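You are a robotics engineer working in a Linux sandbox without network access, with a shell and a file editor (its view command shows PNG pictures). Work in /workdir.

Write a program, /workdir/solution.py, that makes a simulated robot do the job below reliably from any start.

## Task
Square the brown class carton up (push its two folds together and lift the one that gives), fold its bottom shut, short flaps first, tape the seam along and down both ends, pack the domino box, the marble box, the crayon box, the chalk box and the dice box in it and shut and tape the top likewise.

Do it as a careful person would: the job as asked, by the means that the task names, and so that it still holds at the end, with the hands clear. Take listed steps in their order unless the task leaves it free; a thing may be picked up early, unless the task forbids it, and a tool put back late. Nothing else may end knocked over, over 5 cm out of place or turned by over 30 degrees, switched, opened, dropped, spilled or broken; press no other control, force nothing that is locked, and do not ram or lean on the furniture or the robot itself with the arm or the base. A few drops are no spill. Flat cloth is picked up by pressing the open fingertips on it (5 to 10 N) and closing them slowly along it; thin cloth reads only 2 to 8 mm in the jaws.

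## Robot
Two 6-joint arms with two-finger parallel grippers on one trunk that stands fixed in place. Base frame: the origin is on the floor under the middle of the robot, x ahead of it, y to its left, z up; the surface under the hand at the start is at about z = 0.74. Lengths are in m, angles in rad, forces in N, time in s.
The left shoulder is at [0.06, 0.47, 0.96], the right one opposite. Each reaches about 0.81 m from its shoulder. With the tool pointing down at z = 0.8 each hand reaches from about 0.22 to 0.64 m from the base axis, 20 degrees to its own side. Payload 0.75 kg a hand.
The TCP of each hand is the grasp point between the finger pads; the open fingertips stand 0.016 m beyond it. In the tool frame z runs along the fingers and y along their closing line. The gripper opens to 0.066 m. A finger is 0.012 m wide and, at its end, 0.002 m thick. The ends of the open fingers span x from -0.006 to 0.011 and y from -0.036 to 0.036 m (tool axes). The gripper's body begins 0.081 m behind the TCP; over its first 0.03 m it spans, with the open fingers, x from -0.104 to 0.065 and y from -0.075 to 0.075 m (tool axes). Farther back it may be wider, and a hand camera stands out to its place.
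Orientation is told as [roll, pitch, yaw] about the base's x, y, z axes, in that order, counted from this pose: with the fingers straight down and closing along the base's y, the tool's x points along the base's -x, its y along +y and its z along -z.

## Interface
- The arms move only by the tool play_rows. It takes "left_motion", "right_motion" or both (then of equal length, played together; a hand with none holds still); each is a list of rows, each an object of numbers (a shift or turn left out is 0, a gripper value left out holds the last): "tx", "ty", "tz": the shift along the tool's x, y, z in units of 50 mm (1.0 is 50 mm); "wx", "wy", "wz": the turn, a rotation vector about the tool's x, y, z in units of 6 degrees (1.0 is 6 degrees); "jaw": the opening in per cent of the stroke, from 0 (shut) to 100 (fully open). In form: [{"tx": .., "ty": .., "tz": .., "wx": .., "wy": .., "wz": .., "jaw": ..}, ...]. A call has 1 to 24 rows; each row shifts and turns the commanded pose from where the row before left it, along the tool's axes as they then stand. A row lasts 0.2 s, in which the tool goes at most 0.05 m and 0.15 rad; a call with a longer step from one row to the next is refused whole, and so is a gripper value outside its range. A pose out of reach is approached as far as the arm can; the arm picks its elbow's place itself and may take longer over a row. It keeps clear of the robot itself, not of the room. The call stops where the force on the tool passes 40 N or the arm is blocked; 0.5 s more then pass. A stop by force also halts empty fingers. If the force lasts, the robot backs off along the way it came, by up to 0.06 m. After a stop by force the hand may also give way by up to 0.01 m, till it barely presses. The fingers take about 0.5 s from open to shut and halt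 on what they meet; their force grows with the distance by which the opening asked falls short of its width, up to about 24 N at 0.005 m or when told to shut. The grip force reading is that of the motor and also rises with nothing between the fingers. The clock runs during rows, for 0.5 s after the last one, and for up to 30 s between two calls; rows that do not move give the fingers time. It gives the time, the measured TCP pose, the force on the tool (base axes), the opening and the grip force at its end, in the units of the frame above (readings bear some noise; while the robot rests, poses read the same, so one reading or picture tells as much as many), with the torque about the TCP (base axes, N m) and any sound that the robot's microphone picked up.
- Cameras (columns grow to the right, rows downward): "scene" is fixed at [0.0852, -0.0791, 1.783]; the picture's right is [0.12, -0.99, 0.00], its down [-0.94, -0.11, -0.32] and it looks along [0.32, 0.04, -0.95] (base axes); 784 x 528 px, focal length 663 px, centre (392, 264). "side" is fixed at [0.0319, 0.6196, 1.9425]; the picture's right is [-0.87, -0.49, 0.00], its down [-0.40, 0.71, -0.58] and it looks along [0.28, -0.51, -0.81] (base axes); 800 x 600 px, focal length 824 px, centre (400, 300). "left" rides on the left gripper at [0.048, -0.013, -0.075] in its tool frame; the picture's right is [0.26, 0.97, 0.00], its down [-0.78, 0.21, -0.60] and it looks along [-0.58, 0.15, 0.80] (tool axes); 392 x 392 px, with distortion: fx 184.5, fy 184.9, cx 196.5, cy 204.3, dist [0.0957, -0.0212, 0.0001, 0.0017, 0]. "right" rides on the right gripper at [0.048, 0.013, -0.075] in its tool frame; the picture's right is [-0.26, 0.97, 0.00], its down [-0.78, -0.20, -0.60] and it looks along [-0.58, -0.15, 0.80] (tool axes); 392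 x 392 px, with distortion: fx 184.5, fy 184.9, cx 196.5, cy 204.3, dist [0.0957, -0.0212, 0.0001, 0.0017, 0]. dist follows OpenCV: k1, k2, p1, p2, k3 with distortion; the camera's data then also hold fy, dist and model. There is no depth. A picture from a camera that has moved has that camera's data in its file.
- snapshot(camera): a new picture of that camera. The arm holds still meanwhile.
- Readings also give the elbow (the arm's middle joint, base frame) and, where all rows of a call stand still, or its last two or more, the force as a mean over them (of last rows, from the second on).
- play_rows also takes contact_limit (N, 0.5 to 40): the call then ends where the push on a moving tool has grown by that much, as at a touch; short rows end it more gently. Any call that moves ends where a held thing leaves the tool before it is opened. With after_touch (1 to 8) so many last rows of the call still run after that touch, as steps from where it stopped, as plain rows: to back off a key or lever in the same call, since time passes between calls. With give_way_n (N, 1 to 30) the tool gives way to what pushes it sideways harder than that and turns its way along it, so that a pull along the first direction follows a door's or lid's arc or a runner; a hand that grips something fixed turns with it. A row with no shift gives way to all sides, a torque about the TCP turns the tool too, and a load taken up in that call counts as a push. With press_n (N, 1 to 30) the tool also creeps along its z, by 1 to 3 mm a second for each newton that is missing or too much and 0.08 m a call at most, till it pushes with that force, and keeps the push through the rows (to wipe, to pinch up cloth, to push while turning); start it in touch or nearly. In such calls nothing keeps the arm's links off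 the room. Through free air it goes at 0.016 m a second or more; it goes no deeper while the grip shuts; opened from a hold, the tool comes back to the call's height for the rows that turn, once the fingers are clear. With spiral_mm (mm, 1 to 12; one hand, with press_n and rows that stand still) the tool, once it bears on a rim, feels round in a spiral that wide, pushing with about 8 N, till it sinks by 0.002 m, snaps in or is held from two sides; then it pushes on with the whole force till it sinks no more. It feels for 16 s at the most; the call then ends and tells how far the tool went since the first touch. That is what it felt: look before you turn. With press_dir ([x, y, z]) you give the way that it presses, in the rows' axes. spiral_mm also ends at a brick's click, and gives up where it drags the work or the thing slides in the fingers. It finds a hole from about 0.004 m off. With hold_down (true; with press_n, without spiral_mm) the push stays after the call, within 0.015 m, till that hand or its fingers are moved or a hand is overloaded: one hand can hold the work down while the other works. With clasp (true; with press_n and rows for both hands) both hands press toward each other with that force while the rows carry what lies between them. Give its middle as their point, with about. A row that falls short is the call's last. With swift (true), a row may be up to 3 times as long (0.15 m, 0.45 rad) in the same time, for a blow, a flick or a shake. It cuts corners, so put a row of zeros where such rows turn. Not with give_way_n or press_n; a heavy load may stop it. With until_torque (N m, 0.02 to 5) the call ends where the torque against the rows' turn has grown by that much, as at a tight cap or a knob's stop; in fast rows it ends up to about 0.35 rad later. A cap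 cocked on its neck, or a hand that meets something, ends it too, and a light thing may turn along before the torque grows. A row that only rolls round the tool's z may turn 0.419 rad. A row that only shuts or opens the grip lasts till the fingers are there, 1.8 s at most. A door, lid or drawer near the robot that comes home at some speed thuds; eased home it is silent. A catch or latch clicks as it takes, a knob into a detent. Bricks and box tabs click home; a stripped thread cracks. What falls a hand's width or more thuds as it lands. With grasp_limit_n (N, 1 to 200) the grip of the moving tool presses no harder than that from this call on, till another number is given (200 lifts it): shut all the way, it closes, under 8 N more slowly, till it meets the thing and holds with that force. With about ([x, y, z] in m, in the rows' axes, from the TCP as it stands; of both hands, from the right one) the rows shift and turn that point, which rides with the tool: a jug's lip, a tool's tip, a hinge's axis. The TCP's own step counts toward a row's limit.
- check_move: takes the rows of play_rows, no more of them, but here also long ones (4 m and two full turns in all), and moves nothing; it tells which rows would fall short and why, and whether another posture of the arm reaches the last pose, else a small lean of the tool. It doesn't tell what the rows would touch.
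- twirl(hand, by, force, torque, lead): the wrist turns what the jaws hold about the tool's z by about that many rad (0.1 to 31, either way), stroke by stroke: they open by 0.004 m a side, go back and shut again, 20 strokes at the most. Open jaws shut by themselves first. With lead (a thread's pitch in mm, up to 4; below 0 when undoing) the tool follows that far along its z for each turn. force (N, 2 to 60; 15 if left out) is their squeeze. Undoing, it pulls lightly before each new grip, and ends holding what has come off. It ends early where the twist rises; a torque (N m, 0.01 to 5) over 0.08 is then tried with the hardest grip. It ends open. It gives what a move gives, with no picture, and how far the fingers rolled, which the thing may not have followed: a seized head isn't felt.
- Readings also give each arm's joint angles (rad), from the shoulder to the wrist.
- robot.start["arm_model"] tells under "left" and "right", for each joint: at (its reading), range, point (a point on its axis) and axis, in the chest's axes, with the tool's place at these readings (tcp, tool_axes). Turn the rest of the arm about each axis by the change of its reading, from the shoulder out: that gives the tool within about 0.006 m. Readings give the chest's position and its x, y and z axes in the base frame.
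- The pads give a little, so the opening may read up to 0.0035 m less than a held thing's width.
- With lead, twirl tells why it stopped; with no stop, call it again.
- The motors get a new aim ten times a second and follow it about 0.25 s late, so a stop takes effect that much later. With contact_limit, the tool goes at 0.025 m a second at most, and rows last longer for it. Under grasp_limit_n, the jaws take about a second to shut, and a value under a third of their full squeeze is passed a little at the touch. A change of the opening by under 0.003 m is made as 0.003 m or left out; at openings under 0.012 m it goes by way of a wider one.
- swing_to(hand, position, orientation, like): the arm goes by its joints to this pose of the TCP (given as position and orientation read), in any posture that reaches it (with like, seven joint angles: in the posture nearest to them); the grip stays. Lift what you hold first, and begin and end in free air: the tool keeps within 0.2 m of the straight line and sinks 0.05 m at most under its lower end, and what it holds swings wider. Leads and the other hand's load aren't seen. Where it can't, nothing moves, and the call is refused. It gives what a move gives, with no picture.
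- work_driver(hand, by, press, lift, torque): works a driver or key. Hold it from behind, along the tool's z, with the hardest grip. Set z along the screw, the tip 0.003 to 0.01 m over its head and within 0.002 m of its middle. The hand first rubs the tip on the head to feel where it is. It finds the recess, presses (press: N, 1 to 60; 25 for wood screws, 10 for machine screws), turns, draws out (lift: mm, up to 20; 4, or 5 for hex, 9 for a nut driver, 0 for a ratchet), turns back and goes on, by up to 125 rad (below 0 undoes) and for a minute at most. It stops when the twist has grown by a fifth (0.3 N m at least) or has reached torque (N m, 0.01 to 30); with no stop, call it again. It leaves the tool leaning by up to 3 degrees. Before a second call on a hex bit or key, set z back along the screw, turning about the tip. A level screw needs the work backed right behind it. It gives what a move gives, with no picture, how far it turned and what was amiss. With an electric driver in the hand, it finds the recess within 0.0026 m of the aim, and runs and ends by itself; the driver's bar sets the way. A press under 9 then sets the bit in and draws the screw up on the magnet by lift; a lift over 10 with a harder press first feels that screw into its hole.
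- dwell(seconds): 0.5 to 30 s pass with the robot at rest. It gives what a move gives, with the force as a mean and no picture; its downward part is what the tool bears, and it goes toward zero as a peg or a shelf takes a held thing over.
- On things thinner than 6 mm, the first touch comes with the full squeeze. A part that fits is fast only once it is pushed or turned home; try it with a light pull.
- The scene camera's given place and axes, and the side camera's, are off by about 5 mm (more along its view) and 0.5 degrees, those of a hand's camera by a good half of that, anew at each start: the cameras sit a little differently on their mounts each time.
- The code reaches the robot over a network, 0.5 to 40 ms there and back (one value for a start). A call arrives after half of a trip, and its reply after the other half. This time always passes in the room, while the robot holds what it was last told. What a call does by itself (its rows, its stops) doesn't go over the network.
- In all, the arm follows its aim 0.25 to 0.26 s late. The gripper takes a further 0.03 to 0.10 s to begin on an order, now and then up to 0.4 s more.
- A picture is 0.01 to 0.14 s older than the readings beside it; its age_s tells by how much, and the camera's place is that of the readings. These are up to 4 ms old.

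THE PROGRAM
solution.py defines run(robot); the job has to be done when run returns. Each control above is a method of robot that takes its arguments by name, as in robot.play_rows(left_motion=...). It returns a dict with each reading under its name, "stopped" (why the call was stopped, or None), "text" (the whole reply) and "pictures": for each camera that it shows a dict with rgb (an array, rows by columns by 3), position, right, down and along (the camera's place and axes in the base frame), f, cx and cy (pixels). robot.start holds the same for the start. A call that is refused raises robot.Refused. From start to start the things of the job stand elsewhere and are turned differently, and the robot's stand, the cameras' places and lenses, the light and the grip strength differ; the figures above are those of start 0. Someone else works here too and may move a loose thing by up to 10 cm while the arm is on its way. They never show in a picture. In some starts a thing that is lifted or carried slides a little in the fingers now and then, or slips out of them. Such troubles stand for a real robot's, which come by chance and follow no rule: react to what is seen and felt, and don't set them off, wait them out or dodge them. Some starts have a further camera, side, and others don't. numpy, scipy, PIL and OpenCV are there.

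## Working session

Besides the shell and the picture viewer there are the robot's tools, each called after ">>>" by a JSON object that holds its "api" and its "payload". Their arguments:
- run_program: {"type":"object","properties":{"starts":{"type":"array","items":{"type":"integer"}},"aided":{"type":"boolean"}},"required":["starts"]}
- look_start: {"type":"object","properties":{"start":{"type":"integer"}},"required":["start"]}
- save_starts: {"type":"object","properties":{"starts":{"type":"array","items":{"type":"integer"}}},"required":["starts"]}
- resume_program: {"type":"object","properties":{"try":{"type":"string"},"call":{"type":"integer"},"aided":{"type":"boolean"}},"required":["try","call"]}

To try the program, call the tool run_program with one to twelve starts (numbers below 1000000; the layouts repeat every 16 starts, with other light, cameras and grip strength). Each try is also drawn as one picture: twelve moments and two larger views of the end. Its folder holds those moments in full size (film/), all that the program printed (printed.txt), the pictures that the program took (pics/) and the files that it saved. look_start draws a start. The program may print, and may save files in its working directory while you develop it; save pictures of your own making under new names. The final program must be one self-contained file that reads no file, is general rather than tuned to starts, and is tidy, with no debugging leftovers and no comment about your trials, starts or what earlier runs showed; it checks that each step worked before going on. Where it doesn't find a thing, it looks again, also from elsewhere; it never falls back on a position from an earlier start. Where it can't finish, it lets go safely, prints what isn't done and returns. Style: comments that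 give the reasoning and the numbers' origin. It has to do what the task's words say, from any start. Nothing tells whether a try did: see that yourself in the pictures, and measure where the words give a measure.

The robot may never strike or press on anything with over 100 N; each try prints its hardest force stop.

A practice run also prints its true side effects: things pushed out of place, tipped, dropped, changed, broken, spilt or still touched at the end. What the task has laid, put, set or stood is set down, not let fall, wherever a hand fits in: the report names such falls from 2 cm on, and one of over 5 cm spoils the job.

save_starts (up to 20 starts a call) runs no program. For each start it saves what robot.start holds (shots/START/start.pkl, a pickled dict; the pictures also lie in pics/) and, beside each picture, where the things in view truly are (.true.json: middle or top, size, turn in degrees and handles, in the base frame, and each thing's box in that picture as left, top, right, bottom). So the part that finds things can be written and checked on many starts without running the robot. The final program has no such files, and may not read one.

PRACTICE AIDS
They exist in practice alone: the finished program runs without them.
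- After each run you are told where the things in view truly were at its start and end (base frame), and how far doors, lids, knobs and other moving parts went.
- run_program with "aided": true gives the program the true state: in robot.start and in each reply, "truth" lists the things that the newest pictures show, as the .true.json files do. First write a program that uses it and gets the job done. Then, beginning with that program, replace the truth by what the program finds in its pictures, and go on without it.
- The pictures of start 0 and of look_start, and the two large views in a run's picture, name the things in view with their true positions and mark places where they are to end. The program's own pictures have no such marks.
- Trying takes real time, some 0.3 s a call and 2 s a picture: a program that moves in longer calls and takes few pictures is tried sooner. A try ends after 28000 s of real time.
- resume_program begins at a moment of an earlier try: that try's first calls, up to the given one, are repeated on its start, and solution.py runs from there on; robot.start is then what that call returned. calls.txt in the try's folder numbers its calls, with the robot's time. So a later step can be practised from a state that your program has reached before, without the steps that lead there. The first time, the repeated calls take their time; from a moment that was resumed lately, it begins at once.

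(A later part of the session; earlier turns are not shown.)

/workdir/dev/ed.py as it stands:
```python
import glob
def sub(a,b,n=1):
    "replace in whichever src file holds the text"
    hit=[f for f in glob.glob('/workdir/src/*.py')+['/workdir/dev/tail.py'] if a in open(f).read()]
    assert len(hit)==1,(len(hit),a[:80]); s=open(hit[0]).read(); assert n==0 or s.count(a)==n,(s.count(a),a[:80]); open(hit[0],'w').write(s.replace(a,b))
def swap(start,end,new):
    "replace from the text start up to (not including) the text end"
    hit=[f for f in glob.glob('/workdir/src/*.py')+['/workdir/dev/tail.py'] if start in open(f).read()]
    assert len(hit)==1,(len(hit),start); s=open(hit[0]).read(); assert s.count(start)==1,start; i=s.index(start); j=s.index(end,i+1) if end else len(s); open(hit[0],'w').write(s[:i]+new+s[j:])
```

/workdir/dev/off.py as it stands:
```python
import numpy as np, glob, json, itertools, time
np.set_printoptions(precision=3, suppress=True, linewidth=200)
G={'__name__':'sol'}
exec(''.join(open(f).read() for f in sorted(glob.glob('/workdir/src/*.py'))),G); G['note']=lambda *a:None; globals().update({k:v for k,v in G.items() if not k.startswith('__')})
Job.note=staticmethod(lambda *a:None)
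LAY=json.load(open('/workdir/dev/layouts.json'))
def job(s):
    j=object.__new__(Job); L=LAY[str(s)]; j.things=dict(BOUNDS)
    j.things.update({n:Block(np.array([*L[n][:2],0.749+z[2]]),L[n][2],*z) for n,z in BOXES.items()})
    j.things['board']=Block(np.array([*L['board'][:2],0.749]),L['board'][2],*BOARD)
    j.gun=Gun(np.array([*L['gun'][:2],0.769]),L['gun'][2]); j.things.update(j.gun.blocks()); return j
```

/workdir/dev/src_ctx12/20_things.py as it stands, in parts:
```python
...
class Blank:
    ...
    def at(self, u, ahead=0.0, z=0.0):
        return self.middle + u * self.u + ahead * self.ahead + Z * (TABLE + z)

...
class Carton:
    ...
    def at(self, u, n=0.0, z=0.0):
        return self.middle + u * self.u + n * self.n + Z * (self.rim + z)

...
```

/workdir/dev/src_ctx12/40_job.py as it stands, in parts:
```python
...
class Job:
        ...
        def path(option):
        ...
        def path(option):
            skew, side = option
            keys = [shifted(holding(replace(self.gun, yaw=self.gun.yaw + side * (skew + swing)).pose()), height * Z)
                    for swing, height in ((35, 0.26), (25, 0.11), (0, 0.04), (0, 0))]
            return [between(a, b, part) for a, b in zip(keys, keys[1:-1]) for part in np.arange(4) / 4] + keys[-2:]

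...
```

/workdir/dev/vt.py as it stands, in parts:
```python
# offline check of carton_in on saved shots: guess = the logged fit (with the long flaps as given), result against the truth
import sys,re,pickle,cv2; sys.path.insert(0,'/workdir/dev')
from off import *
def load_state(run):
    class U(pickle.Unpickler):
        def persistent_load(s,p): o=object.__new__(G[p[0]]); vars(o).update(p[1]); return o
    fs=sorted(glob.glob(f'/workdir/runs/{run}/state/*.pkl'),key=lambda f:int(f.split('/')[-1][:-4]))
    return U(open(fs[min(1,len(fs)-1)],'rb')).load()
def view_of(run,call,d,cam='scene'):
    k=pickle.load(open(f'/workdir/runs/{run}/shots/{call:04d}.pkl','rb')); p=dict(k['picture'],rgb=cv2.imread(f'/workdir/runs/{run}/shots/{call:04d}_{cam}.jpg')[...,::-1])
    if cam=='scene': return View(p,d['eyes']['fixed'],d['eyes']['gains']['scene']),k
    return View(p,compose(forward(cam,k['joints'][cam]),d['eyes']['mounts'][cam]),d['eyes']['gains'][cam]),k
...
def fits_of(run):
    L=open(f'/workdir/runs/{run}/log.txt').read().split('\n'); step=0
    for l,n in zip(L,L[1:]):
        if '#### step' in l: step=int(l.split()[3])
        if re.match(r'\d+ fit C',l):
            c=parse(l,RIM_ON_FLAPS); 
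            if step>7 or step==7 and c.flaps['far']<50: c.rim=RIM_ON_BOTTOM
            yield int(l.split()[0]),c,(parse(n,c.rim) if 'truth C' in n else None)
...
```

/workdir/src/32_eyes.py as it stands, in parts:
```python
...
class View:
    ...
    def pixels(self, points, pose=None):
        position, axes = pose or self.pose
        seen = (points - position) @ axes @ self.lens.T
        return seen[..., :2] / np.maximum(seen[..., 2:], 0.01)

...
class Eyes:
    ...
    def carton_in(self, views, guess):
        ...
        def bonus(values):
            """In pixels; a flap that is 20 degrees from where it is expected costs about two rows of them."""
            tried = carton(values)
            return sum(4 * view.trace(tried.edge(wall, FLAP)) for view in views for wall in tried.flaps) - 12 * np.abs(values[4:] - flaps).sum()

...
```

```bash
cd /workdir; python3 - <<'E'
import sys; sys.path.insert(0,'/workdir/dev')
from ed import *
sub('''            """In pixels; a flap that is not where it is expected costs up to one row of them."""
''','''            """In pixels; a flap that is 20 degrees from where it is expected costs about two rows of them."""
''')
sub("- 12 * np.abs(values[4:] - flaps).clip(0, 10).sum()","- 12 * np.abs(values[4:] - flaps).sum()")
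E
diff -r dev/src_ctx12 src; python3 dev/vt.py 098_start0 096_start2; awk '$1>=262 && $1<=303' runs/096_start3/log.txt | cut -c1-170
```

```text
diff -r dev/src_ctx12/32_eyes.py src/32_eyes.py
286c286
<         """The evidence for the carton. The board and the reel are brown too, and count for nothing."""
---
>         """The evidence for the carton. The board and the reel are brown too, and count for nothing, as do the boxes."""
288,289c288,290
<         card = view.colour('card')
<         return card * (1 - view.mask(brown) if brown else 1) - np.maximum(view.colour('table'), 0.5 * (1 - card) * (view.value > 0.42))
---
>         card, boxes = view.colour('card'), cv2.dilate(cv2.erode(view.colour(*BOXES), np.ones((2, 2))), np.ones((21, 21)))
>         other = 0.5 * (1 - card) * (1 - boxes) * (view.value > 0.42)
>         return card * (1 - view.mask(brown) if brown else 1) - np.maximum(view.colour('table'), other)
096_start2 111 C(0.398,-0.171 y-61.9 c55 L1 R-0 N1 F-6) -> C(0.397,-0.170 y-61.8 c55 L1 R-1 N1 F-6) [0.851 0.069] true None
096_start2 125 C(0.406,-0.147 y-45.6 c50 L1 R-2 N0 F-5) -> C(0.406,-0.146 y-45.5 c50 L1 R-2 N0 F-4) [0.812 0.072] true None
096_start2 154 C(0.376,-0.162 y-42.2 c90 L1 R-5 N-11 F-12) -> C(0.376,-0.162 y-42.2 c90 L1 R-5 N-11 F-12) [0.964 0.07 ] true None
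262     ~ r t=483.2 at [ 0.364 -0.204  1.057] miss [3 3 3] rot [0 0 0] bias [0 0 0] F [-2 -1 -1] w 0.0658 q [ 0.5  0.   1.6  0.4  1.4 -0.3]
263     ~ r t=484.4 at [ 0.364 -0.175  1.011] miss [-3 -1 -5] rot [0 0 0] bias [2 2 2] F [ 0 -1  1] w 0.0658 q [ 0.6  0.1  1.7  0.5  1.2 -0.3]
264     ~ r t=485.1 at [ 0.362 -0.174  1.007] miss [ 0 -2 -1] rot [0 0 0] bias [ 0  1 -2] F [0 0 0] w 0.0658 q [ 0.6  0.1  1.7  0.5  1.2 -0.3]
265     ~ r t=486.0 at [ 0.36  -0.163  0.981] miss [-1 -1 -2] rot [0 0 0] bias [ 0  1 -2] F [1 0 1] w 0.0658 q [ 0.6  0.1  1.7  0.5  1.1 -0.3]
266     ~ r t=487.5 at [ 0.357 -0.159  0.925] miss [ 1 -5 -4] rot [0 0 0] bias [ 0  1 -2] F [0 0 3] w 0.0658 q [ 0.6  0.2  1.8  0.5  1.  -0.4]
267     ~ r t=488.2 at [ 0.357 -0.159  0.923] miss [ 1 -4 -2] rot [0 0 0] bias [ 1 -2 -5] F [0 2 4] w 0.0658 q [ 0.6  0.2  1.8  0.5  1.  -0.4]
268     ~ r t=489.0 at [ 0.358 -0.163  0.92 ] miss [0 0 1] rot [0 0 0] bias [ 2 -6 -6] F [1 2 3] w 0.0655 q [ 0.6  0.2  1.8  0.5  1.  -0.4]
270     ~ l t=495.4 at [0.314 0.04  1.033] miss [-4 -1  7] rot [-1  1  0] bias [0 0 0] F [-1 -1  1] w 0.0655 q [ 1.2 -0.   2.  -1.4  0.3  1.7]
271     ~ l t=496.9 at [ 0.373 -0.029  0.978] miss [ 3 -4 11] rot [-1  0  0] bias [-3 -1  6] F [0 2 0] w 0.0655 q [ 1.1  0.3  1.7 -1.6  0.2  1.9]
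272     ~ l t=497.6 at [ 0.375 -0.034  0.986] miss [0 0 3] rot [0 0 0] bias [-1 -4 14] F [-1  1  1] w 0.0655 q [ 1.1  0.3  1.7 -1.6  0.2  1.9]
273     ~ l t=498.4 at [ 0.375 -0.034  0.986] miss [0 0 3] rot [0 0 0] bias [-1 -4 14] F [-2  2  1] w 0.0655 q [ 1.1  0.3  1.7 -1.6  0.2  1.9]
274     ~ l t=499.1 at [ 0.376 -0.034  0.988] miss [-1  1  1] rot [0 0 0] bias [-1 -4 17] F [-1  2  0] w 0.0655 q [ 1.1  0.3  1.7 -1.5  0.2  1.8]
275     ~ l t=500.2 at [ 0.375 -0.035  0.989] miss [0 2 0] rot [0 0 0] bias [-1 -4 17] F [-1 -1 -1] w 0.0026 q [ 1.1  0.3  1.7 -1.6  0.2  1.9]
276     ~ l t=502.6 at [ 0.361 -0.051  0.989] miss [-3 -1  0] rot [ 1 -1 -1] bias [-1 -4 17] F [0 2 0] w 0.0026 q [ 1.2  0.4  1.6 -1.4  0.5  1.4]
277     ~ l t=505.0 at [ 0.347 -0.067  0.982] miss [-4 -1 -3] rot [ 2  0 -1] bias [-3 -5 16] F [0 3 1] w 0.0029 q [ 1.3  0.5  1.5 -1.5  0.8  1.2]
278     ~ l t=507.5 at [ 0.333 -0.08   0.962] miss [-2  0 -2] rot [0 0 0] bias [-6 -5 14] F [0 2 3] w 0.0029 q [ 1.4  0.7  1.4 -1.6  1.   1. ]
279 == far in t=508 C(0.370,-0.169 y-43.2 c89 L103 R100 N-10 F56) l miss [-2  0 -2] F [0 2 3] w 0.0029 r miss [0 2 3] F [0 0 4] w 0.0655
281     ~ l t=514.2 at [ 0.341 -0.073  0.974] miss [1 3 3] rot [-2  2  1] bias [-7 -5 12] F [ 2 -4  4] w 0.0026 q [ 1.3  0.6  1.5 -1.5  0.8  1.1]
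282     ~ l t=515.2 at [ 0.342 -0.073  0.974] miss [-1  1  0] rot [0 1 0] bias [0 0 0] F [-3  2  8] w 0.0026 q [ 1.3  0.6  1.5 -1.5  0.8  1.1]
283     ~ l t=516.1 at [ 0.343 -0.071  0.963] miss [-2 -2 10] rot [-1  1  0] bias [0 0 0] F [0 0 1] w 0.0464 q [ 1.3  0.6  1.5 -1.5  0.8  1.1]
284     ~ l t=517.4 at [ 0.287 -0.043  0.964] miss [-4 -1 24] rot [-3  0  0] bias [0 0 0] F [ 0 -4 -1] w 0.0464 q [ 1.4  0.5  1.7 -1.5  0.9  1.1]
286     ~ l t=524.5 at [ 0.406 -0.008  1.032] miss [-3 -2  9] rot [-2  1  0] bias [0 0 0] F [ 0 -1  1] w 0.0000 q [ 0.7  0.5  1.1  0.7  1.1 -2. ]
287     ~ l t=525.6 at [ 0.395 -0.052  0.993] miss [ 2 -3  9] rot [-1 -1  0] bias [-3 -1  8] F [-3  3 -2] w 0.0000 q [ 0.8  0.6  1.1  0.8  1.  -2. ]
288     ~ l t=526.3 at [ 0.397 -0.055  0.998] miss [-1  0  3] rot [0 0 0] bias [-1 -4 15] F [-2  1  0] w 0.0000 q [ 0.8  0.6  1.1  0.8  1.  -2. ]
289     ~ l t=527.0 at [ 0.397 -0.055  0.999] miss [-1  1  3] rot [0 0 0] bias [-2 -3 17] F [0 0 0] w 0.0000 q [ 0.8  0.6  1.1  0.8  1.  -2. ]
290     ~ l t=528.0 at [ 0.394 -0.068  0.988] miss [ 0 -1  0] rot [0 0 0] bias [-2 -3 17] F [-2  2  0] w 0.0000 q [ 0.8  0.7  1.   0.8  1.  -2. ]
291     ~ l t=529.3 at [ 0.386 -0.081  0.983] miss [-6 -2 -5] rot [1 1 0] bias [-2 -3 17] F [0 2 1] w 0.0000 q [ 0.9  0.7  1.   0.8  0.9 -2. ]
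292     ~ l t=530.4 at [ 0.38  -0.09   0.974] miss [-7 -2 -8] rot [ 1  0 -1] bias [-6 -5 13] F [-1  2  6] w 0.0000 q [ 0.9  0.7  1.   0.8  0.9 -2. ]
293     ~ r t=532.3 at [ 0.369 -0.216  1.014] miss [ 1  0 10] rot [ 0 -1  0] bias [0 0 0] F [ 1  1 -2] w 0.0658 q [ 0.5  0.1  1.7  0.5  1.3 -0.4]
294     ~ l t=533.4 at [ 0.364 -0.099  0.947] miss [3 2 1] rot [0 0 0] bias [-12  -6   7] F [0 0 2] w 0.0000 q [ 0.9  0.7  1.1  0.8  0.9 -2. ]
295     ~ l t=534.2 at [ 0.364 -0.099  0.938] miss [3 1 0] rot [0 0 0] bias [-9 -5  7] F [0 1 8] w 0.0000 q [ 0.9  0.7  1.1  0.8  0.8 -2. ]
296     ~ l t=535.1 at [ 0.365 -0.101  0.938] miss [2 3 0] rot [1 0 0] bias [-7 -4 -2] F [ 0  2 10] w 0.0000 q [ 0.9  0.7  1.1  0.8  0.8 -2. ]
297     ~ l t=536.0 at [ 0.364 -0.098  0.919] miss [ 3  0 20] rot [0 0 0] bias [-7 -4 -8] F [0 0 1] w 0.0000 q [ 0.9  0.7  1.1  0.8  0.8 -2.1]
298     ~ l t=536.9 at [ 0.364 -0.097  0.906] miss [ 3 -1 33] rot [-1  0  0] bias [ -7  -4 -20] F [1 0 0] w 0.0000 q [ 0.9  0.8  1.1  0.8  0.8 -2.1]
299     ~ l t=537.8 at [ 0.364 -0.098  0.895] miss [ 3  0 44] rot [0 0 0] bias [ -7  -4 -32] F [ 1 -1  1] w 0.0000 q [ 0.9  0.8  1.2  0.9  0.8 -2.1]
300     ~ l t=538.8 at [ 0.363 -0.097  0.881] miss [ 4 -1 57] rot [0 0 0] bias [ -7  -4 -44] F [0 0 1] w 0.0000 q [ 0.9  0.8  1.2  0.9  0.8 -2.2]
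301     ~ l t=539.7 at [ 0.364 -0.098  0.87 ] miss [ 3  0 69] rot [0 0 0] bias [ -7  -4 -56] F [ 0 -1  1] w 0.0000 q [ 0.9  0.8  1.2  0.9  0.7 -2.2]
302     ~ r t=542.8 at [ 0.222 -0.623  1.112] miss [-2  3  8] rot [-2  0  0] bias [0 0 0] F [ 2 -1  1] w 0.0658 q [-0.8 -0.4  1.8  0.   1.8 -0.8]
303 fit C(0.356,-0.214 y-32.1 c90 L90 R90 N-15 F90) 0.852 0.008
303       truth C(0.351,-0.215 y-32.8 c90 L85 R85 N-10 F29) err [5. 1.] 0.7
```

```bash
cd /workdir; awk '$1>=74 && $1<=112' runs/096_start3/log.txt | grep -v " push " | cut -c1-150 | sed 's/ w 0.[0-9]*//; s/rot \[[^]]*\] //' | head -75; echo; grep -n -m3 SNAG runs/096_start5/log.txt | cut -c1-150
```

```text
74     ~ l t=150.9 at [0.492 0.13  0.835] miss [ 1 -7 10] bias [0 0 0] F [-3  2  1] q [0.6 0.8 1.1 0.3 1.2 0.1]
74     ~ r t=150.9 at [ 0.358 -0.309  0.85 ] miss [-1 -3 -5] bias [0 0 0] F [1 0 1] q [ 0.4  0.1  2.3  0.4  0.6 -1.1]
75     ~ l t=152.1 at [0.496 0.13  0.77 ] miss [-3 -6  5] bias [0 0 0] F [ 0 -1  1] q [0.5 0.9 1.2 0.4 1.  0. ]
75     ~ r t=152.1 at [ 0.36  -0.308  0.781] miss [-3 -5 -5] bias [0 0 0] F [ 2 -1  2] q [ 0.4  0.3  2.3  0.5  0.4 -1.3]
76     ~ l t=152.8 at [0.494 0.127 0.769] miss [-2 -3  6] bias [-2 -5  4] F [ 1 -1  2] q [0.5 0.9 1.2 0.4 1.  0. ]
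76     ~ r t=152.8 at [ 0.357 -0.31   0.775] miss [ 1 -2  1] bias [-3 -4 -4] F [0 0 2] q [ 0.4  0.3  2.3  0.5  0.4 -1.3]
77     ~ l t=153.5 at [0.492 0.126 0.768] miss [ 1 -2  7] bias [-4 -8  9] F [ 2 -2 -1] q [0.6 0.9 1.2 0.4 1.  0. ]
77     ~ r t=153.5 at [ 0.356 -0.312  0.774] miss [ 1 -1  2] bias [-2 -6 -4] F [1 0 0] q [ 0.4  0.3  2.3  0.5  0.4 -1.3]
78     ~ l t=154.2 at [0.493 0.125 0.768] miss [-1 -2  1] bias [-4 -8  9] F [2 0 0] q [0.6 0.9 1.2 0.4 1.  0. ]
78     ~ r t=154.2 at [ 0.356 -0.313  0.77 ] miss [1 0 0] bias [-2 -6 -4] F [ 0 -1  1] q [ 0.4  0.3  2.3  0.5  0.4 -1.4]
79     ~ l t=154.9 at [0.494 0.125 0.768] miss [-1 -1 -2] bias [-4 -8  9] F [0 0 0] q [0.6 0.9 1.2 0.4 1.  0. ]
79     ~ r t=154.9 at [ 0.356 -0.313  0.766] miss [2 0 0] bias [-2 -6 -4] F [0 0 2] q [ 0.4  0.3  2.3  0.6  0.4 -1.4]
80     ~ l t=155.7 at [0.493 0.124 0.764] miss [ 0 -1 -1] bias [-4 -8  9] F [-1  0  1] q [0.6 0.9 1.2 0.4 1.  0. ]
80     ~ r t=155.7 at [ 0.356 -0.313  0.763] miss [2 0 1] bias [-2 -6 -4] F [0 0 2] q [ 0.4  0.3  2.3  0.6  0.4 -1.4]
81     ~ l t=156.4 at [0.494 0.124 0.763] miss [-1  0 -3] bias [-4 -8  9] F [ 2 -1  1] q [0.6 0.9 1.2 0.4 1.  0. ]
81     ~ r t=156.4 at [ 0.356 -0.313  0.762] miss [ 1  1 -2] bias [-2 -6 -4] F [-5 -3 10] q [ 0.4  0.4  2.3  0.6  0.4 -1.4]
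82     ~ l t=157.1 at [0.493 0.124 0.759] miss [ 0  0 -2] bias [-4 -8  9] F [0 1 1] q [0.6 0.9 1.2 0.4 1.  0. ]
83     ~ l t=157.8 at [0.494 0.125 0.758] miss [-1 -1 -4] bias [-4 -8  9] F [-3  4  6] q [0.6 0.9 1.2 0.4 1.  0. ]
83 down [0.494 0.125 0.758] [-3.4  3.8  6.1] [ 0.357 -0.313  0.762] [-3.9 -2.6 11.4]
84     ~ r t=158.6 at [ 0.355 -0.314  0.762] miss [2 1 5] bias [-2 -6 -4] F [ 1  1 -1] q [ 0.4  0.4  2.3  0.6  0.4 -1.4]
85     ~ r t=159.3 at [ 0.352 -0.314  0.762] miss [5 1 5] bias [ 0 -5  0] F [ 0  0 -2] q [ 0.4  0.3  2.3  0.6  0.4 -1.4]
86     ~ r t=160.0 at [ 0.354 -0.313  0.765] miss [3 1 2] bias [ 4 -4  4] F [ 1  0 -1] q [ 0.4  0.3  2.3  0.6  0.4 -1.4]
87     ~ r t=160.7 at [ 0.356 -0.313  0.767] miss [1 0 0] bias [ 6 -3  5] F [ 0  0 -2] q [ 0.4  0.3  2.3  0.6  0.4 -1.4]
88     ~ l t=161.4 at [0.493 0.125 0.758] miss [ 0 -1 -4] bias [-4 -8  9] F [-5  5  9] q [0.6 0.9 1.2 0.4 1.  0. ]
88     ~ r t=161.4 at [ 0.361 -0.308  0.769] miss [-1  2 -2] bias [ 6 -3  5] F [ 0 -1 -1] q [ 0.4  0.3  2.3  0.5  0.4 -1.3]
89     ~ l t=162.2 at [0.493 0.125 0.758] miss [ 0 -1 -4] bias [-4 -8  9] F [-5  4  9] q [0.6 0.9 1.2 0.4 1.  0. ]
89     ~ r t=162.2 at [ 0.364 -0.299  0.773] miss [-3  0 -6] bias [ 5 -3  3] F [-1 -1  1] q [ 0.4  0.3  2.3  0.5  0.4 -1.3]
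90     ~ l t=162.9 at [0.493 0.125 0.758] miss [ 0 -1 -4] bias [-4 -9  9] F [-6  5 10] q [0.6 0.9 1.2 0.4 1.  0. ]
90     ~ r t=162.9 at [ 0.365 -0.294  0.768] miss [-1  1 -1] bias [ 3 -2 -1] F [-2 -2  1] q [ 0.4  0.4  2.2  0.5  0.4 -1.3]
91     ~ l t=163.6 at [0.493 0.125 0.758] miss [ 0 -1 -4] bias [ -4 -10   9] F [-4  5  8] q [0.6 0.9 1.2 0.4 1.  0. ]
91     ~ r t=163.6 at [ 0.366 -0.286  0.767] miss [0 0 0] bias [ 2 -2 -2] F [-2 -1  2] q [ 0.4  0.4  2.2  0.5  0.4 -1.2]
92     ~ l t=164.3 at [0.494 0.125 0.758] miss [-1 -1 -4] bias [ -4 -11   9] F [-6  6 10] q [0.6 0.9 1.2 0.4 1.  0. ]
92     ~ r t=164.3 at [ 0.369 -0.28   0.767] miss [0 1 0] bias [ 2 -2 -2] F [-2 -2  1] q [ 0.4  0.4  2.2  0.5  0.4 -1.2]
93     ~ l t=165.0 at [0.494 0.125 0.758] miss [-1 -1 -4] bias [ -5 -12   9] F [-3  4  7] q [0.6 0.9 1.2 0.4 1.  0. ]
93     ~ r t=165.0 at [ 0.373 -0.28   0.766] miss [-2  8  1] bias [ 2 -2 -2] F [-4 -7  3] q [ 0.4  0.4  2.2  0.4  0.4 -1.2]
94     ~ l t=165.9 at [0.495 0.126 0.758] miss [-2 -2 -4] bias [ -5 -12   9] F [-3  6 11] q [0.5 0.9 1.2 0.4 1.  0. ]
94     ~ r t=165.9 at [ 0.373 -0.28   0.766] miss [ 0 14  1] bias [-1 -1 -1] F [ -6 -12   8] q [ 0.4  0.4  2.2  0.5  0.4 -1.2]
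95     ~ r t=166.9 at [ 0.37  -0.278  0.768] miss [ 8 11 12] bias [-1 -1 -1] F [-2 -7 -2] q [ 0.5  0.4  2.2  0.4  0.5 -1.2]
96     ~ r t=168.0 at [ 0.374 -0.265  0.794] miss [4 0 0] bias [ 1 -1  7] F [ 0  0 -2] q [ 0.5  0.3  2.2  0.4  0.5 -1.1]
97     ~ r t=168.9 at [ 0.378 -0.264  0.808] miss [1 1 0] bias [ 3 -2  7] F [ 0  0 -2] q [ 0.5  0.3  2.1  0.4  0.5 -1. ]
98     ~ r t=169.8 at [ 0.381 -0.26   0.821] miss [0 2 0] bias [ 4 -2  7] F [ 0 -1 -1] q [ 0.5  0.3  2.1  0.3  0.6 -1. ]
99     ~ r t=170.8 at [ 0.382 -0.256  0.834] miss [1 2 0] bias [ 4 -2  8] F [ 0  0 -2] q [ 0.5  0.2  2.1  0.3  0.6 -1. ]
100     ~ r t=171.7 at [ 0.385 -0.249  0.847] miss [0 2 0] bias [ 4 -1  8] F [ 0 -1 -2] q [ 0.5  0.2  2.1  0.3  0.7 -0.9]
101     ~ r t=172.6 at [ 0.386 -0.242  0.86 ] miss [ 1  1 -1] bias [ 3 -1  9] F [ 0  1 -2] q [ 0.5  0.2  2.   0.3  0.7 -0.9]
101     ~ l t=172.6 at [0.49  0.113 0.763] miss [2 3 3] bias [ -5 -12   9] F [-1  2  1] q [ 0.6  0.9  1.2  0.5  1.  -0. ]
102     ~ r t=173.5 at [ 0.39  -0.235  0.87 ] miss [0 2 0] bias [ 4 -1  9] F [ 1  1 -2] q [ 0.5  0.2  2.   0.3  0.8 -0.9]
102     ~ l t=173.5 at [0.488 0.107 0.768] miss [1 3 5] bias [ -4 -10  11] F [ 2 -1 -1] q [ 0.5  0.9  1.2  0.6  1.  -0.1]
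103     ~ r t=174.4 at [ 0.393 -0.224  0.882] miss [ 0  1 -2] bias [4 0 9] F [ 0  0 -2] q [ 0.6  0.2  1.9  0.2  0.8 -0.8]
103     ~ l t=174.4 at [0.485 0.105 0.773] miss [3 2 8] bias [-4 -9 13] F [ 3 -3 -2] q [ 0.5  0.9  1.2  0.6  1.  -0.1]
104     ~ r t=175.4 at [ 0.397 -0.214  0.894] miss [ 0  1 -4] bias [ 3 -1  9] F [-1  0 -1] q [ 0.6  0.2  1.9  0.2  0.8 -0.8]
104     ~ l t=175.4 at [0.485 0.104 0.781] miss [2 1 6] bias [-2 -8 18] F [ 3 -2 -2] q [ 0.5  0.9  1.2  0.7  1.1 -0.2]
105     ~ r t=176.3 at [ 0.401 -0.205  0.905] miss [-1  2 -6] bias [ 3 -1  8] F [-2  0  0] q [ 0.6  0.2  1.9  0.2  0.9 -0.8]
105     ~ l t=176.3 at [0.486 0.104 0.792] miss [1 0 3] bias [-1 -7 22] F [ 4 -2 -3] q [ 0.5  0.9  1.2  0.8  1.1 -0.3]
106     ~ r t=177.2 at [ 0.404 -0.195  0.914] miss [ 0  3 -8] bias [ 2 -2  8] F [-2 -1  0] q [ 0.6  0.2  1.8  0.2  0.9 -0.7]
106     ~ l t=177.2 at [0.487 0.106 0.801] miss [ 1 -1  1] bias [ 0 -7 23] F [ 2 -2 -2] q [ 0.5  0.9  1.2  0.9  1.1 -0.3]
107     ~ r t=178.2 at [ 0.407 -0.183  0.921] miss [ 1  3 -8] bias [ 1 -2  7] F [-2 -2  0] q [ 0.6  0.2  1.7  0.2  0.9 -0.7]
107     ~ l t=178.2 at [0.488 0.106 0.81 ] miss [ 0  1 -2] bias [ 0 -7 24] F [ 2 -1 -1] q [ 0.4  0.9  1.2  1.   1.1 -0.4]
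108     ~ r t=179.3 at [ 0.412 -0.172  0.926] miss [ 0  4 -8] bias [ 1 -3  7] F [-2 -2  0] q [ 0.6  0.3  1.7  0.2  1.  -0.7]
108     ~ l t=179.3 at [0.491 0.111 0.811] miss [-1  1 -2] bias [ 0 -7 23] F [ 3 -1 -2] q [ 0.4  0.9  1.2  1.   1.1 -0.4]
109     ~ r t=180.2 at [ 0.416 -0.158  0.93 ] miss [ 1  3 -8] bias [ 0 -2  7] F [-1 -2  0] q [ 0.7  0.3  1.6  0.2  1.  -0.7]
109     ~ l t=180.2 at [0.492 0.116 0.81 ] miss [ 0  2 -1] bias [ 0 -6 22] F [ 2  0 -1] q [ 0.4  0.9  1.2  1.   1.2 -0.4]
110     ~ r t=181.1 at [ 0.42  -0.144  0.934] miss [ 1  2 -9] bias [ 0 -2  7] F [-1 -2 -1] q [ 0.7  0.3  1.6  0.2  1.  -0.6]
110     ~ l t=181.1 at [0.493 0.123 0.809] miss [1 0 0] bias [ 0 -5 21] F [ 2 -1 -2] q [ 0.4  0.9  1.2  0.9  1.2 -0.4]
111     ~ r t=182.0 at [ 0.425 -0.13   0.935] miss [ 0  2 -8] bias [ 1 -1  7] F [-2 -3 -1] q [ 0.7  0.4  1.5  0.2  1.1 -0.6]
111     ~ l t=182.0 at [0.495 0.128 0.809] miss [ 0 -1  0] bias [ 0 -5 21] F [ 4 -1 -2] q [ 0.4  0.9  1.2  0.9  1.2 -0.4]
112     ~ r t=182.9 at [ 0.429 -0.117  0.937] miss [ 2  2 -9] bias [ 1 -1  7] F [-3 -1  0] q [ 0.7  0.4  1.4  0.1  1.1 -0.6]
112     ~ l t=182.9 at [0.497 0.132 0.808] miss [0 0 1] bias [ 0 -5 21] F [ 2 -2 -3] q [ 0.4  0.9  1.2  0.9  1.2 -0.4]

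129:94 SNAG square the carton up stopped in row 2 (left hand): the arm was blocked (hand on something outside); the commanded pose is now the measured
156:112 SNAG square the carton up stopped in row 1 (left hand): the force on the tool passed its limit at 40 N (the readings are from after the stop);
186:131 SNAG square the carton up stopped in row 1 (left hand): the force on the tool passed its limit at 40 N (the readings are from after the stop);
```

```bash
cd /workdir; grep -E "^[0-9]+ (blank|fit|slide|down)" runs/096_start5/log.txt | cut -c1-120; awk '$1>=66 && $1<=94' runs/096_start5/log.txt | grep -E "~ l|SNAG|==" | cut -c1-150 | sed 's/ w 0.[0-9]*//' | tail -16;  awk '$1>=66 && $1<=94' runs/096_start5/log.txt | grep -E "~ r" | cut -c1-150 | sed 's/ w 0.[0-9]*//' | tail -14; grep -E "~ l" runs/096_start1/log.txt | awk '$1>=60 && $1<=100' | cut -c1-150 | sed 's/ w 0.[0-9]*//' | tail -18 | head -12
```

```text
2 blank [  0.353  -0.25  -67.5  ] 0.985
30 blank [  0.353  -0.25  -67.5  ] 0.985
31 blank [  0.366  -0.255 -67.5  ] 0.998
42 blank [  0.366  -0.255 -67.5  ] 0.998
42 blank [  0.366  -0.255 -67.5  ] 0.998
42 slide B(0.366,-0.255 y-67.5 c0) B(0.440,-0.180 y-80.0 c0) -0.074 0.025
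58 blank [  0.431  -0.183 -76.75 ] 0.997
58 slide B(0.431,-0.183 y-76.8 c0) B(0.440,-0.180 y-80.0 c0) 0.019 0.025
68 down [ 0.401 -0.046  0.762] [-2.9  2.7  3.9] [ 0.505 -0.494  0.763] [-2.2 -0.2  4.7]
106 fit B(0.425,-0.096 y-98.2 c28) 0.913 0.023
123 fit B(0.425,-0.096 y-98.2 c28) 0.912 0.025
142 fit B(0.425,-0.096 y-98.2 c28) 0.911 0.025
151 down [0.437 0.035 0.785] [-11.8  12.4  34.9] [ 0.378 -0.411  0.761] [-3.  -1.7  9.1]
74     ~ l t=141.7 at [ 0.401 -0.046  0.762] miss [-1 -1 -5] rot [0 0 0] bias [-2 -4 10] F [-2  5  7] q [0.9 1.  1.  0.2 0.8 1.1]
75     ~ l t=142.4 at [ 0.401 -0.046  0.762] miss [-2 -1 -5] rot [0 0 0] bias [-3 -5 10] F [-3  5  5] q [0.9 1.  1.  0.2 0.8 1.1]
76     ~ l t=143.1 at [ 0.401 -0.046  0.762] miss [-2 -1 -5] rot [0 0 0] bias [-4 -5 10] F [-3  5  5] q [0.9 1.  1.  0.2 0.8 1.1]
77     ~ l t=143.8 at [ 0.401 -0.047  0.762] miss [-1 -1 -5] rot [0 0 0] bias [-5 -6 10] F [-3  4  4] q [0.9 1.  1.  0.2 0.8 1.1]
78     ~ l t=144.6 at [ 0.401 -0.046  0.761] miss [-1 -1 -4] rot [0 0 0] bias [-5 -6 10] F [-3  6 11] q [0.9 1.  1.  0.2 0.8 1.1]
79     ~ l t=145.3 at [ 0.401 -0.046  0.762] miss [-2 -1 -5] rot [0 0 0] bias [-6 -6 10] F [-3  6  8] q [0.9 1.  1.  0.2 0.8 1.1]
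80     ~ l t=146.0 at [ 0.401 -0.046  0.762] miss [-2 -1 -5] rot [0 0 0] bias [-7 -7 10] F [-1  4  8] q [0.9 1.  1.  0.2 0.8 1.1]
81     ~ l t=146.7 at [ 0.401 -0.046  0.762] miss [-2 -1 -5] rot [0 0 0] bias [-8 -7 10] F [-2  4 11] q [0.9 1.  1.  0.2 0.8 1.1]
82     ~ l t=147.4 at [ 0.401 -0.046  0.762] miss [-2 -1 -5] rot [0 0 0] bias [-9 -8 10] F [-2  6 13] q [0.9 1.  1.  0.2 0.8 1.1]
89     ~ l t=153.9 at [ 0.402 -0.047  0.761] miss [ 1 -9  8] rot [-2 -1  0] bias [-9 -8 10] F [-7 15 11] q [0.9 1.  1.  0.2 0.8 1. ]
90     ~ l t=155.1 at [ 0.407 -0.052  0.761] miss [ -2 -10  15] rot [-2 -1  0] bias [ -9 -14  15] F [-3 12 -2] q [0.9 1.  1.1 0.3 0.7 1. ]
91     ~ l t=156.4 at [ 0.408 -0.06   0.762] miss [-2 -6 22] rot [-2 -1  0] bias [-10 -20  24] F [-2  8 -4] q [0.9 1.  1.1 0.4 0.6 0.9]
92     ~ l t=157.6 at [ 0.406 -0.06   0.76 ] miss [ 0 -8 31] rot [-2 -1  0] bias [-11 -23  37] F [ 2  6 -1] q [0.9 0.9 1.2 0.5 0.5 0.8]
93     ~ l t=158.6 at [ 0.406 -0.06   0.76 ] miss [ 0 -8 38] rot [-1 -1  0] bias [ -8 -20  40] F [ 6  1 -4] q [0.9 0.9 1.3 0.8 0.4 0.5]
94     ~ l t=159.8 at [ 0.405 -0.059  0.76 ] miss [ 1 -9 46] rot [-1 -1  0] bias [0 0 0] F [-1  2  4] q [0.9 0.9 1.3 1.  0.4 0.3]
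94 SNAG square the carton up stopped in row 2 (left hand): the arm was blocked (hand on something outside); the commanded pose is now the measured one
81     ~ r t=146.7 at [ 0.496 -0.462  0.769] miss [-6 31  0] rot [0 0 1] bias [ 5 -2  8] F [ 4 -9 -1] q [-0.1  0.6  1.7  0.3  0.9 -2.1]
82     ~ r t=147.4 at [ 0.496 -0.462  0.769] miss [-8 38 -1] rot [0 0 1] bias [ 6 -2  8] F [  3 -12  -2] q [-0.1  0.6  1.7  0.3  0.9 -2.1]
83     ~ r t=148.3 at [ 0.496 -0.461  0.781] miss [-9 37  0] rot [0 1 1] bias [ 6 -2  8] F [  5 -12  -1] q [-0.1  0.6  1.7  0.3  0.9 -2.1]
84     ~ r t=149.3 at [ 0.493 -0.459  0.792] miss [-7 37  1] rot [0 0 0] bias [ 5 -2 10] F [  2 -11  -2] q [-0.1  0.6  1.7  0.3  1.  -2.1]
85     ~ r t=150.2 at [ 0.493 -0.457  0.808] miss [-7 37 -3] rot [0 0 0] bias [ 6 -1 14] F [  3 -11  -1] q [-0.1  0.6  1.7  0.3  1.  -2.1]
86     ~ r t=151.1 at [ 0.495 -0.451  0.825] miss [-9 35 -9] rot [0 0 0] bias [ 7  1 18] F [  3 -10   0] q [-0.1  0.5  1.7  0.3  1.1 -2. ]
87     ~ r t=152.1 at [ 0.493 -0.444  0.841] miss [ -9  32 -14] rot [0 0 0] bias [ 6  1 20] F [  3 -11   2] q [-0.1  0.5  1.7  0.3  1.1 -2. ]
88     ~ r t=153.0 at [ 0.492 -0.438  0.853] miss [ -9  32 -16] rot [0 0 0] bias [ 5  1 21] F [ 3 -9  2] q [-0.   0.5  1.7  0.3  1.1 -2. ]
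89     ~ r t=153.9 at [ 0.49  -0.43   0.866] miss [ -9  30 -19] rot [0 0 0] bias [ 4  2 22] F [  4 -10   4] q [-0.   0.4  1.7  0.3  1.1 -2. ]
90     ~ r t=155.1 at [ 0.489 -0.426  0.88 ] miss [ -9  32 -23] rot [0 1 1] bias [ 3  2 23] F [  2 -11   7] q [-0.   0.4  1.7  0.3  1.2 -1.9]
91     ~ r t=156.4 at [ 0.487 -0.418  0.894] miss [ -9  31 -28] rot [0 1 0] bias [ 2  4 25] F [  0 -11  10] q [ 0.   0.4  1.6  0.3  1.2 -1.9]
92     ~ r t=157.6 at [ 0.486 -0.404  0.906] miss [-10  25 -30] rot [0 0 0] bias [ 0  5 26] F [ 2 -9 10] q [ 0.   0.4  1.6  0.3  1.2 -1.9]
93     ~ r t=158.6 at [ 0.482 -0.387  0.916] miss [ -8  17 -31] rot [ 0  1 -1] bias [-2  5 26] F [ 6 -6  9] q [ 0.1  0.3  1.6  0.3  1.2 -1.9]
94     ~ r t=159.8 at [ 0.479 -0.381  0.921] miss [ -7  21 -30] rot [ 0  0 -1] bias [0 0 0] F [ 0 -1  1] q [ 0.1  0.3  1.6  0.3  1.2 -1.8]
73     ~ l t=149.6 at [0.438 0.005 0.764] miss [-1 -1 -4] rot [0 0 0] bias [-2 -5 10] F [0 1 1] q [0.8 1.  1.1 0.3 0.9 0.6]
74     ~ l t=150.3 at [0.438 0.006 0.76 ] miss [ 0 -1 -3] rot [0 0 0] bias [-2 -5 10] F [-1  1  1] q [0.8 1.  1.1 0.3 0.9 0.6]
75     ~ l t=151.1 at [0.437 0.005 0.76 ] miss [ 0 -1 -6] rot [0 0 0] bias [-2 -5 10] F [-1  2  6] q [0.8 1.  1.1 0.3 0.9 0.6]
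80     ~ l t=154.7 at [0.438 0.006 0.76 ] miss [-1 -1 -6] rot [0 0 0] bias [-2 -5 10] F [-3  5 10] q [0.8 1.  1.1 0.3 0.9 0.6]
81     ~ l t=155.5 at [0.438 0.006 0.76 ] miss [-1 -1 -6] rot [0 0 0] bias [-2 -5 10] F [-2  5  9] q [0.8 1.  1.1 0.3 0.9 0.6]
82     ~ l t=156.2 at [0.438 0.005 0.76 ] miss [-1 -1 -6] rot [0 0 0] bias [-3 -6 10] F [-4  6  9] q [0.8 1.  1.1 0.3 0.9 0.6]
83     ~ l t=157.0 at [0.438 0.005 0.76 ] miss [-1 -1 -6] rot [0 0 0] bias [-3 -7 10] F [-3  4 10] q [0.8 1.  1.1 0.3 0.9 0.6]
84     ~ l t=157.7 at [0.438 0.005 0.76 ] miss [-1 -1 -6] rot [0 0 0] bias [-4 -7 10] F [-4  4 11] q [0.8 1.  1.1 0.3 0.9 0.6]
85     ~ l t=158.4 at [0.438 0.005 0.76 ] miss [ 0 -1 -6] rot [0 0 0] bias [-5 -8 10] F [-5  7  9] q [0.8 1.  1.1 0.3 0.9 0.6]
86     ~ l t=159.1 at [0.438 0.006 0.76 ] miss [ 0 -1 -6] rot [0 0 0] bias [-5 -9 10] F [-3  6 10] q [0.8 1.  1.1 0.3 0.9 0.6]
87     ~ l t=160.0 at [0.438 0.005 0.761] miss [-1 -1 -7] rot [0 0 0] bias [-5 -9 10] F [-5  9 12] q [0.8 1.  1.1 0.3 0.9 0.6]
94     ~ l t=166.4 at [0.444 0.005 0.762] miss [ -6 -10   7] rot [-2  0  0] bias [-5 -9 10] F [0 5 0] q [0.8 1.  1.1 0.4 0.9 0.5]
```

```bash
cd /workdir; cat > dev/tp.py <<'E'
import sys; sys.path.insert(0,'/workdir/dev')
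from vt import *
rows=[]
for run,calls in [('096_start12',(522,694,824)),('096_start1',(379,)),('096_start0',(616,)),('096_start2',(442,))]:
    d=load_state(run)
    for call,c,t in fits_of(run):
        if call in calls:
            v,k=view_of(run,call,d)
            U,N=np.meshgrid(np.arange(-0.15,0.15,0.001),np.arange(0.06,-0.06,-0.001))
            P=c.at(0,z=0.003)+U[...,None]*c.u+N[...,None]*c.n
            px=np.float32(v.pixels(P)); im=cv2.remap(v.rgb,px,None,cv2.INTER_LINEAR); s=cv2.remap(v.saturation,px,None,cv2.INTER_LINEAR); h=cv2.remap(v.hue,px,None,cv2.INTER_LINEAR)
            print(run,call,'sat seam',np.round(np.median(s[45:75,30:270].reshape(30,12,20),axis=(0,2)),2),'beside',np.round(np.median(s[np.r_[0:20,100:120],30:270]),2))
            rows.append(np.uint8(np.clip(im[...,::-1],0,1)*255))
cv2.imwrite('/workdir/v/m.png',cv2.resize(np.vstack([np.hstack(rows[i:i+3]) for i in (0,3)]) if len(rows)==6 else np.hstack(rows[:len(rows)]),None,fx=1.2,fy=1.2))
E
python3 dev/tp.py
```

```text
096_start12 522 sat seam [0.38 0.38 0.38 0.38 0.39 0.68 0.68 0.68 0.67 0.66 0.66 0.65] beside 0.39
096_start12 694 sat seam [0.39 0.39 0.39 0.39 0.4  0.69 0.69 0.7  0.72 0.72 0.72 0.72] beside 0.39
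096_start12 824 sat seam [0.73 0.72 0.72 0.72 0.71 0.69 0.69 0.68 0.68 0.68 0.67 0.67] beside 0.39
096_start1 379 sat seam [0.38 0.38 0.38 0.39 0.39 0.63 0.64 0.65 0.66 0.67 0.68 0.69] beside 0.39
096_start0 616 sat seam [0.61 0.62 0.64 0.65 0.65 0.66 0.67 0.68 0.69 0.7  0.71 0.7 ] beside 0.4
096_start2 442 sat seam [0.4  0.4  0.4  0.4  0.4  0.41 0.62 0.62 0.61 0.61 0.43 0.4 ] beside 0.41
```

View /workdir/v/m.png

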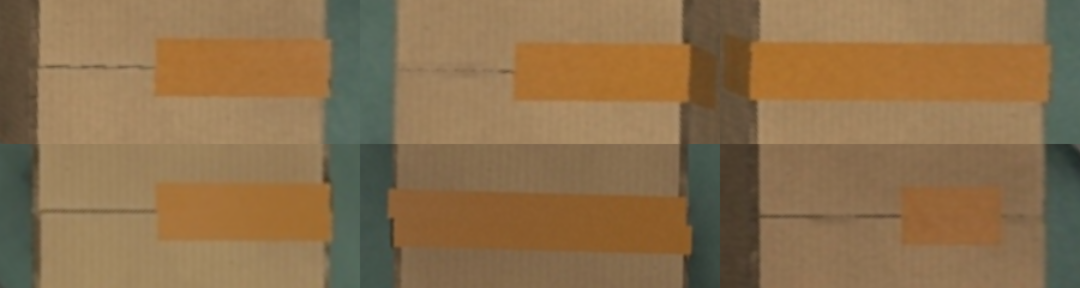

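```bash
cd /workdir; grep -E "GUN" runs/097*/log.txt | cut -c1-200 | tail -22; sed -n '/def ready/,/^def [a-z]*(/p' dev/exp.py | head -20; grep -n "snap" runs/096_start12/log.txt | head -12 | cut -c1-100; sed -n '/^def viewpoints/,/^class/p' src/32_eyes.py
```

```text
213 GUN roll twist/swivel/pry [-0.8 -1.7  0.3] grip [-0. -3. -2.] true [ 8.  6. 13.] read [10. 11. 13.] axis [ 0.02 -1.    0.02] F [-1.9  1.7  8.5] w 21.8 ff 28 ['rip']
217 GUN roll twist/swivel/pry [ 0.1 -1.4  0.6] grip [ 1. -3. -2.] true [37.  9. 13.] read [37. 11. 14.] axis [ 0. -1.  0.] F [-1.9  1.4  7.9] w 21.8 ff 27 ['rip', 'rip']
221 GUN roll twist/swivel/pry [-0.6 -1.8  0.7] grip [-0. -3. -2.] true [64.  6. 13.] read [65. 11. 13.] axis [ 0.01 -1.    0.02] F [-2.6  0.8  7.9] w 21.8 ff 28 ['rip', 'rip', 'rip', 'rip']
225 GUN roll twist/swivel/pry [-0.9 -1.8  0.1] grip [-0. -3. -2.] true [90.  7. 13.] read [92. 11. 13.] axis [ 0.02 -1.    0.02] F [-1.4  0.5  8.5] w 21.8 ff 28 ['rip', 'rip', 'rip', 'rip', 'rip']
228 GUN lifted twist/swivel/pry [-0.6 -1.3  0.5] grip [ 0. -3. -2.] true [97. -2. 37.] read [98.  0. 38.] axis [-0.01 -1.    0.03] F [ 0.5 -2.7 -6.4] w 21.8 ff 28 ['rip', 'rip', 'rip', 'rip', 'rip', '
230 GUN beyond twist/swivel/pry [ 1.9 -0.7  0. ] grip [ 0. -1. -2.] true [162.  -0. -14.] read [164.  -1. -14.] axis [-0.04 -1.    0.03] F [-1.7 -1.9 -6. ] w 21.8 ff 28 ['rip', 'rip', 'rip', 'rip', 'r
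238 GUN end 110 twist/swivel/pry [ 0.7 -0.6  1.1] grip [ 2. -0. -1.] true [134.   8. -26.] read [132.   9. -22.] axis [-0.   -1.    0.04] F [ 5.7  3.2 -4. ] w 21.8 ff 29 []
240 GUN push 0.021 twist/swivel/pry [ 0.7 -0.6  1.3] grip [ 2. -1. -1.] true [134.   8. -26.] read [132.   9. -22.] axis [-0.01 -1.    0.03] F [ 7.1  2.9 -3.3] w 21.8 ff 28 []
242 GUN push 0.024 twist/swivel/pry [ 1.9 -0.4  1.6] grip [ 2. -0. -1.] true [134.   9. -27.] read [130.   8. -22.] axis [-0.03 -1.    0.04] F [ 7.4  3.  -3. ] w 21.8 ff 28 []
244 GUN push 0.027 twist/swivel/pry [ 1.8 -0.3  2. ] grip [ 2. -0. -2.] true [134.  10. -27.] read [129.   8. -22.] axis [-0.03 -1.    0.03] F [ 7.   2.7 -2.5] w 21.8 ff 28 []
246 GUN push 0.030 twist/swivel/pry [-1.3 -0.4  2.3] grip [ 2. -1. -1.] true [133.   6. -28.] read [126.   8. -23.] axis [ 0.03 -1.    0.02] F [ 7.1  3.2 -1.4] w 22.1 ff 27 ['rip']
248 GUN push 0.033 twist/swivel/pry [-1.3 -0.5  3.1] grip [ 2. -1. -1.] true [134.   6. -29.] read [125.   7. -22.] axis [ 0.02 -1.    0.02] F [ 7.3  3.4 -2.8] w 22.1 ff 28 ['rip']
250 GUN push 0.036 twist/swivel/pry [ 0.4 -0.3  3.5] grip [ 2. -1. -1.] true [133.   8. -29.] read [123.   7. -22.] axis [-0.01 -1.    0.02] F [ 8.1  3.2 -2.7] w 22.4 ff 28 ['rip']
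252 GUN lifted twist/swivel/pry [-0.2  1.   1. ] grip [ 2. -0. -1.] true [154.  15. -17.] read [152.  11. -12.] axis [-0. -1.  0.] F [-3.4 -2.7 -4.2] w 21.8 ff 28 ['rip']
260 GUN end 140 twist/swivel/pry [0.4 1.  1.7] grip [ 2.  2. -0.] true [134.  14. -29.] read [131.  10. -21.] axis [-0.02 -1.   -0.  ] F [10.3  3.7 -4.5] w 21.8 ff 28 []
262 GUN push 0.021 twist/swivel/pry [0.5 0.9 1.5] grip [ 2.  1. -0.] true [132.  13. -29.] read [131.   9. -22.] axis [-0.02 -1.   -0.  ] F [ 9.9  4.5 -3.3] w 21.8 ff 28 []
264 GUN push 0.024 twist/swivel/pry [-0.5 -0.3  2.4] grip [ 2.  1. -1.] true [133.   8. -31.] read [130.   9. -22.] axis [ 0. -1.  0.] F [11.7  3.8 -4.2] w 22.1 ff 28 []
266 GUN push 0.027 twist/swivel/pry [-1.4  0.1  3.2] grip [ 3.  2. -0.] true [134.   8. -35.] read [128.   8. -22.] axis [ 0.01 -1.   -0.02] F [10.8  3.3 -3.7] w 22.1 ff 28 []
268 GUN push 0.030 twist/swivel/pry [-1.9 -0.4  3. ] grip [ 3.  2. -0.] true [133.   5. -35.] read [128.   8. -23.] axis [ 0.01 -1.   -0.02] F [10.5  3.5 -4.4] w 22.4 ff 27 []
270 GUN push 0.033 twist/swivel/pry [-1.9 -0.1  4.1] grip [ 2.  1. -0.] true [133.   6. -39.] read [126.   7. -24.] axis [ 0.01 -1.   -0.02] F [11.1  2.9 -3.4] w 22.4 ff 28 ['rip']
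272 GUN push 0.036 twist/swivel/pry [-1.5  0.1  4.5] grip [ 2.  1. -0.] true [133.   6. -40.] read [125.   6. -24.] axis [-0.   -1.   -0.02] F [10.5  2.7 -3.7] w 22.4 ff 28 ['rip']
274 GUN lifted twist/swivel/pry [-1.7  0.4  2.6] grip [2. 1. 0.] true [159.  15. -18.] read [155.  15.  -8.] axis [ 0.01 -1.   -0.02] F [-5.  -2.9 -4.7] w 22.1 ff 28 ['rip', 'rip']
def ready(j):
    j.carton = j.eyes.carton(replace(j.carton, flaps=dict.fromkeys(j.carton.flaps, 90.0))); j.check('ready'); j.straddle(); j.take_gun(); in_hand(j, 'taken')
def exp1(j):
    ready(j); t = Taper(j.arms, j.carton); in_hand(j, 'hover')
    for i in range(3):
        t.press_on(t.top, 0.01 + 0.04 * (i % 2), 0.01); in_hand(j, 'pressed'); t.lift(t.top); in_hand(j, 'lifted')
    t.press_on(t.top, 0, 0.01)
    for k, (at, off) in enumerate(t.roll(t.top, 0.1, 0.009)):
        if k % 3 == 0: in_hand(j, 'roll')
    t.lift(t.top); in_hand(j, 'lifted'); t.side = 0.005
    t.fly((0.165, 0.03, 72), (0.165, -0.02, 88)); in_hand(j, 'beyond')
    for tilt in (110, 140):
        face = replace(END, tilt=tilt, squeeze=0.018)
        t.press_on(face, -0.02, 0.005, 0.025); in_hand(j, 'end %d' % tilt)
        for _ in range(6):
            t.push(face, 0.003); in_hand(j, 'push %.3f' % face.squeeze)
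        t.lift(face); in_hand(j, 'lifted')
    t.fly((0.165, 0.0, 100), (0.155, 0.015, 85), (0.135, 0.05, 72), (0.1, 0.1, 66)); j.put_gun_back()
416:318   !! heard: snap, rip
431:329   !! heard: snap, rip
487:359   !! heard: snap
576:418   !! heard: snap
656:469   !! heard: snap
712:500   !! heard: snap
787:568   !! heard: snap, rip
803:580   !! heard: snap, rip
859:610   !! heard: snap
914:643   !! heard: snap
1070:736   !! heard: snap, rip
1100:759   !! heard: snap, rip
def viewpoints(hand, target, count, above=0.88):
    """Postures from which the hand's camera sees the target over its fingertips, as unlike each other as can be."""
    sight, eye = frame(np.array([-0.43, -0.15 * MIRROR[hand], 0.8]), X), np.array([0.048, 0.013 * MIRROR[hand], -0.075])
    postures = []
    for tilt, side, roll in itertools.product((10, 25, 40), range(0, 360, 45), range(0, 360, 45)):
        axes = frame(lean(way(side), tilt), way(roll)) @ sight.T
        pose = target - 0.34 * lean(way(side), tilt) - axes @ eye, axes
        hull = hand_points(pose, STROKE)
        if reach(hand, [pose]) > 0.015 and hull[:, 2].min() > above and hull[:, 0].max() < 0.58 and pose[0][0] > 0.25:
            postures.append(inverse(hand, pose))
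    chosen = sorted(postures, key=lambda q: np.abs(q - inverse(hand, PARKED[hand])).max())[:1]
    while len(chosen) < min(count, len(postures)):
        # The nearer a joint is to the shoulder, the more it moves the hand.
        chosen.append(max(postures, key=lambda q: np.linalg.norm((q - chosen) * (2, 2, 2, 1, 1.5, 0.6), axis=1).min()))
    return chosen


SEARCH = np.arange(-0.12, 0.121, 0.04)       # someone may have moved a thing by 10 cm


class Eyes:
```

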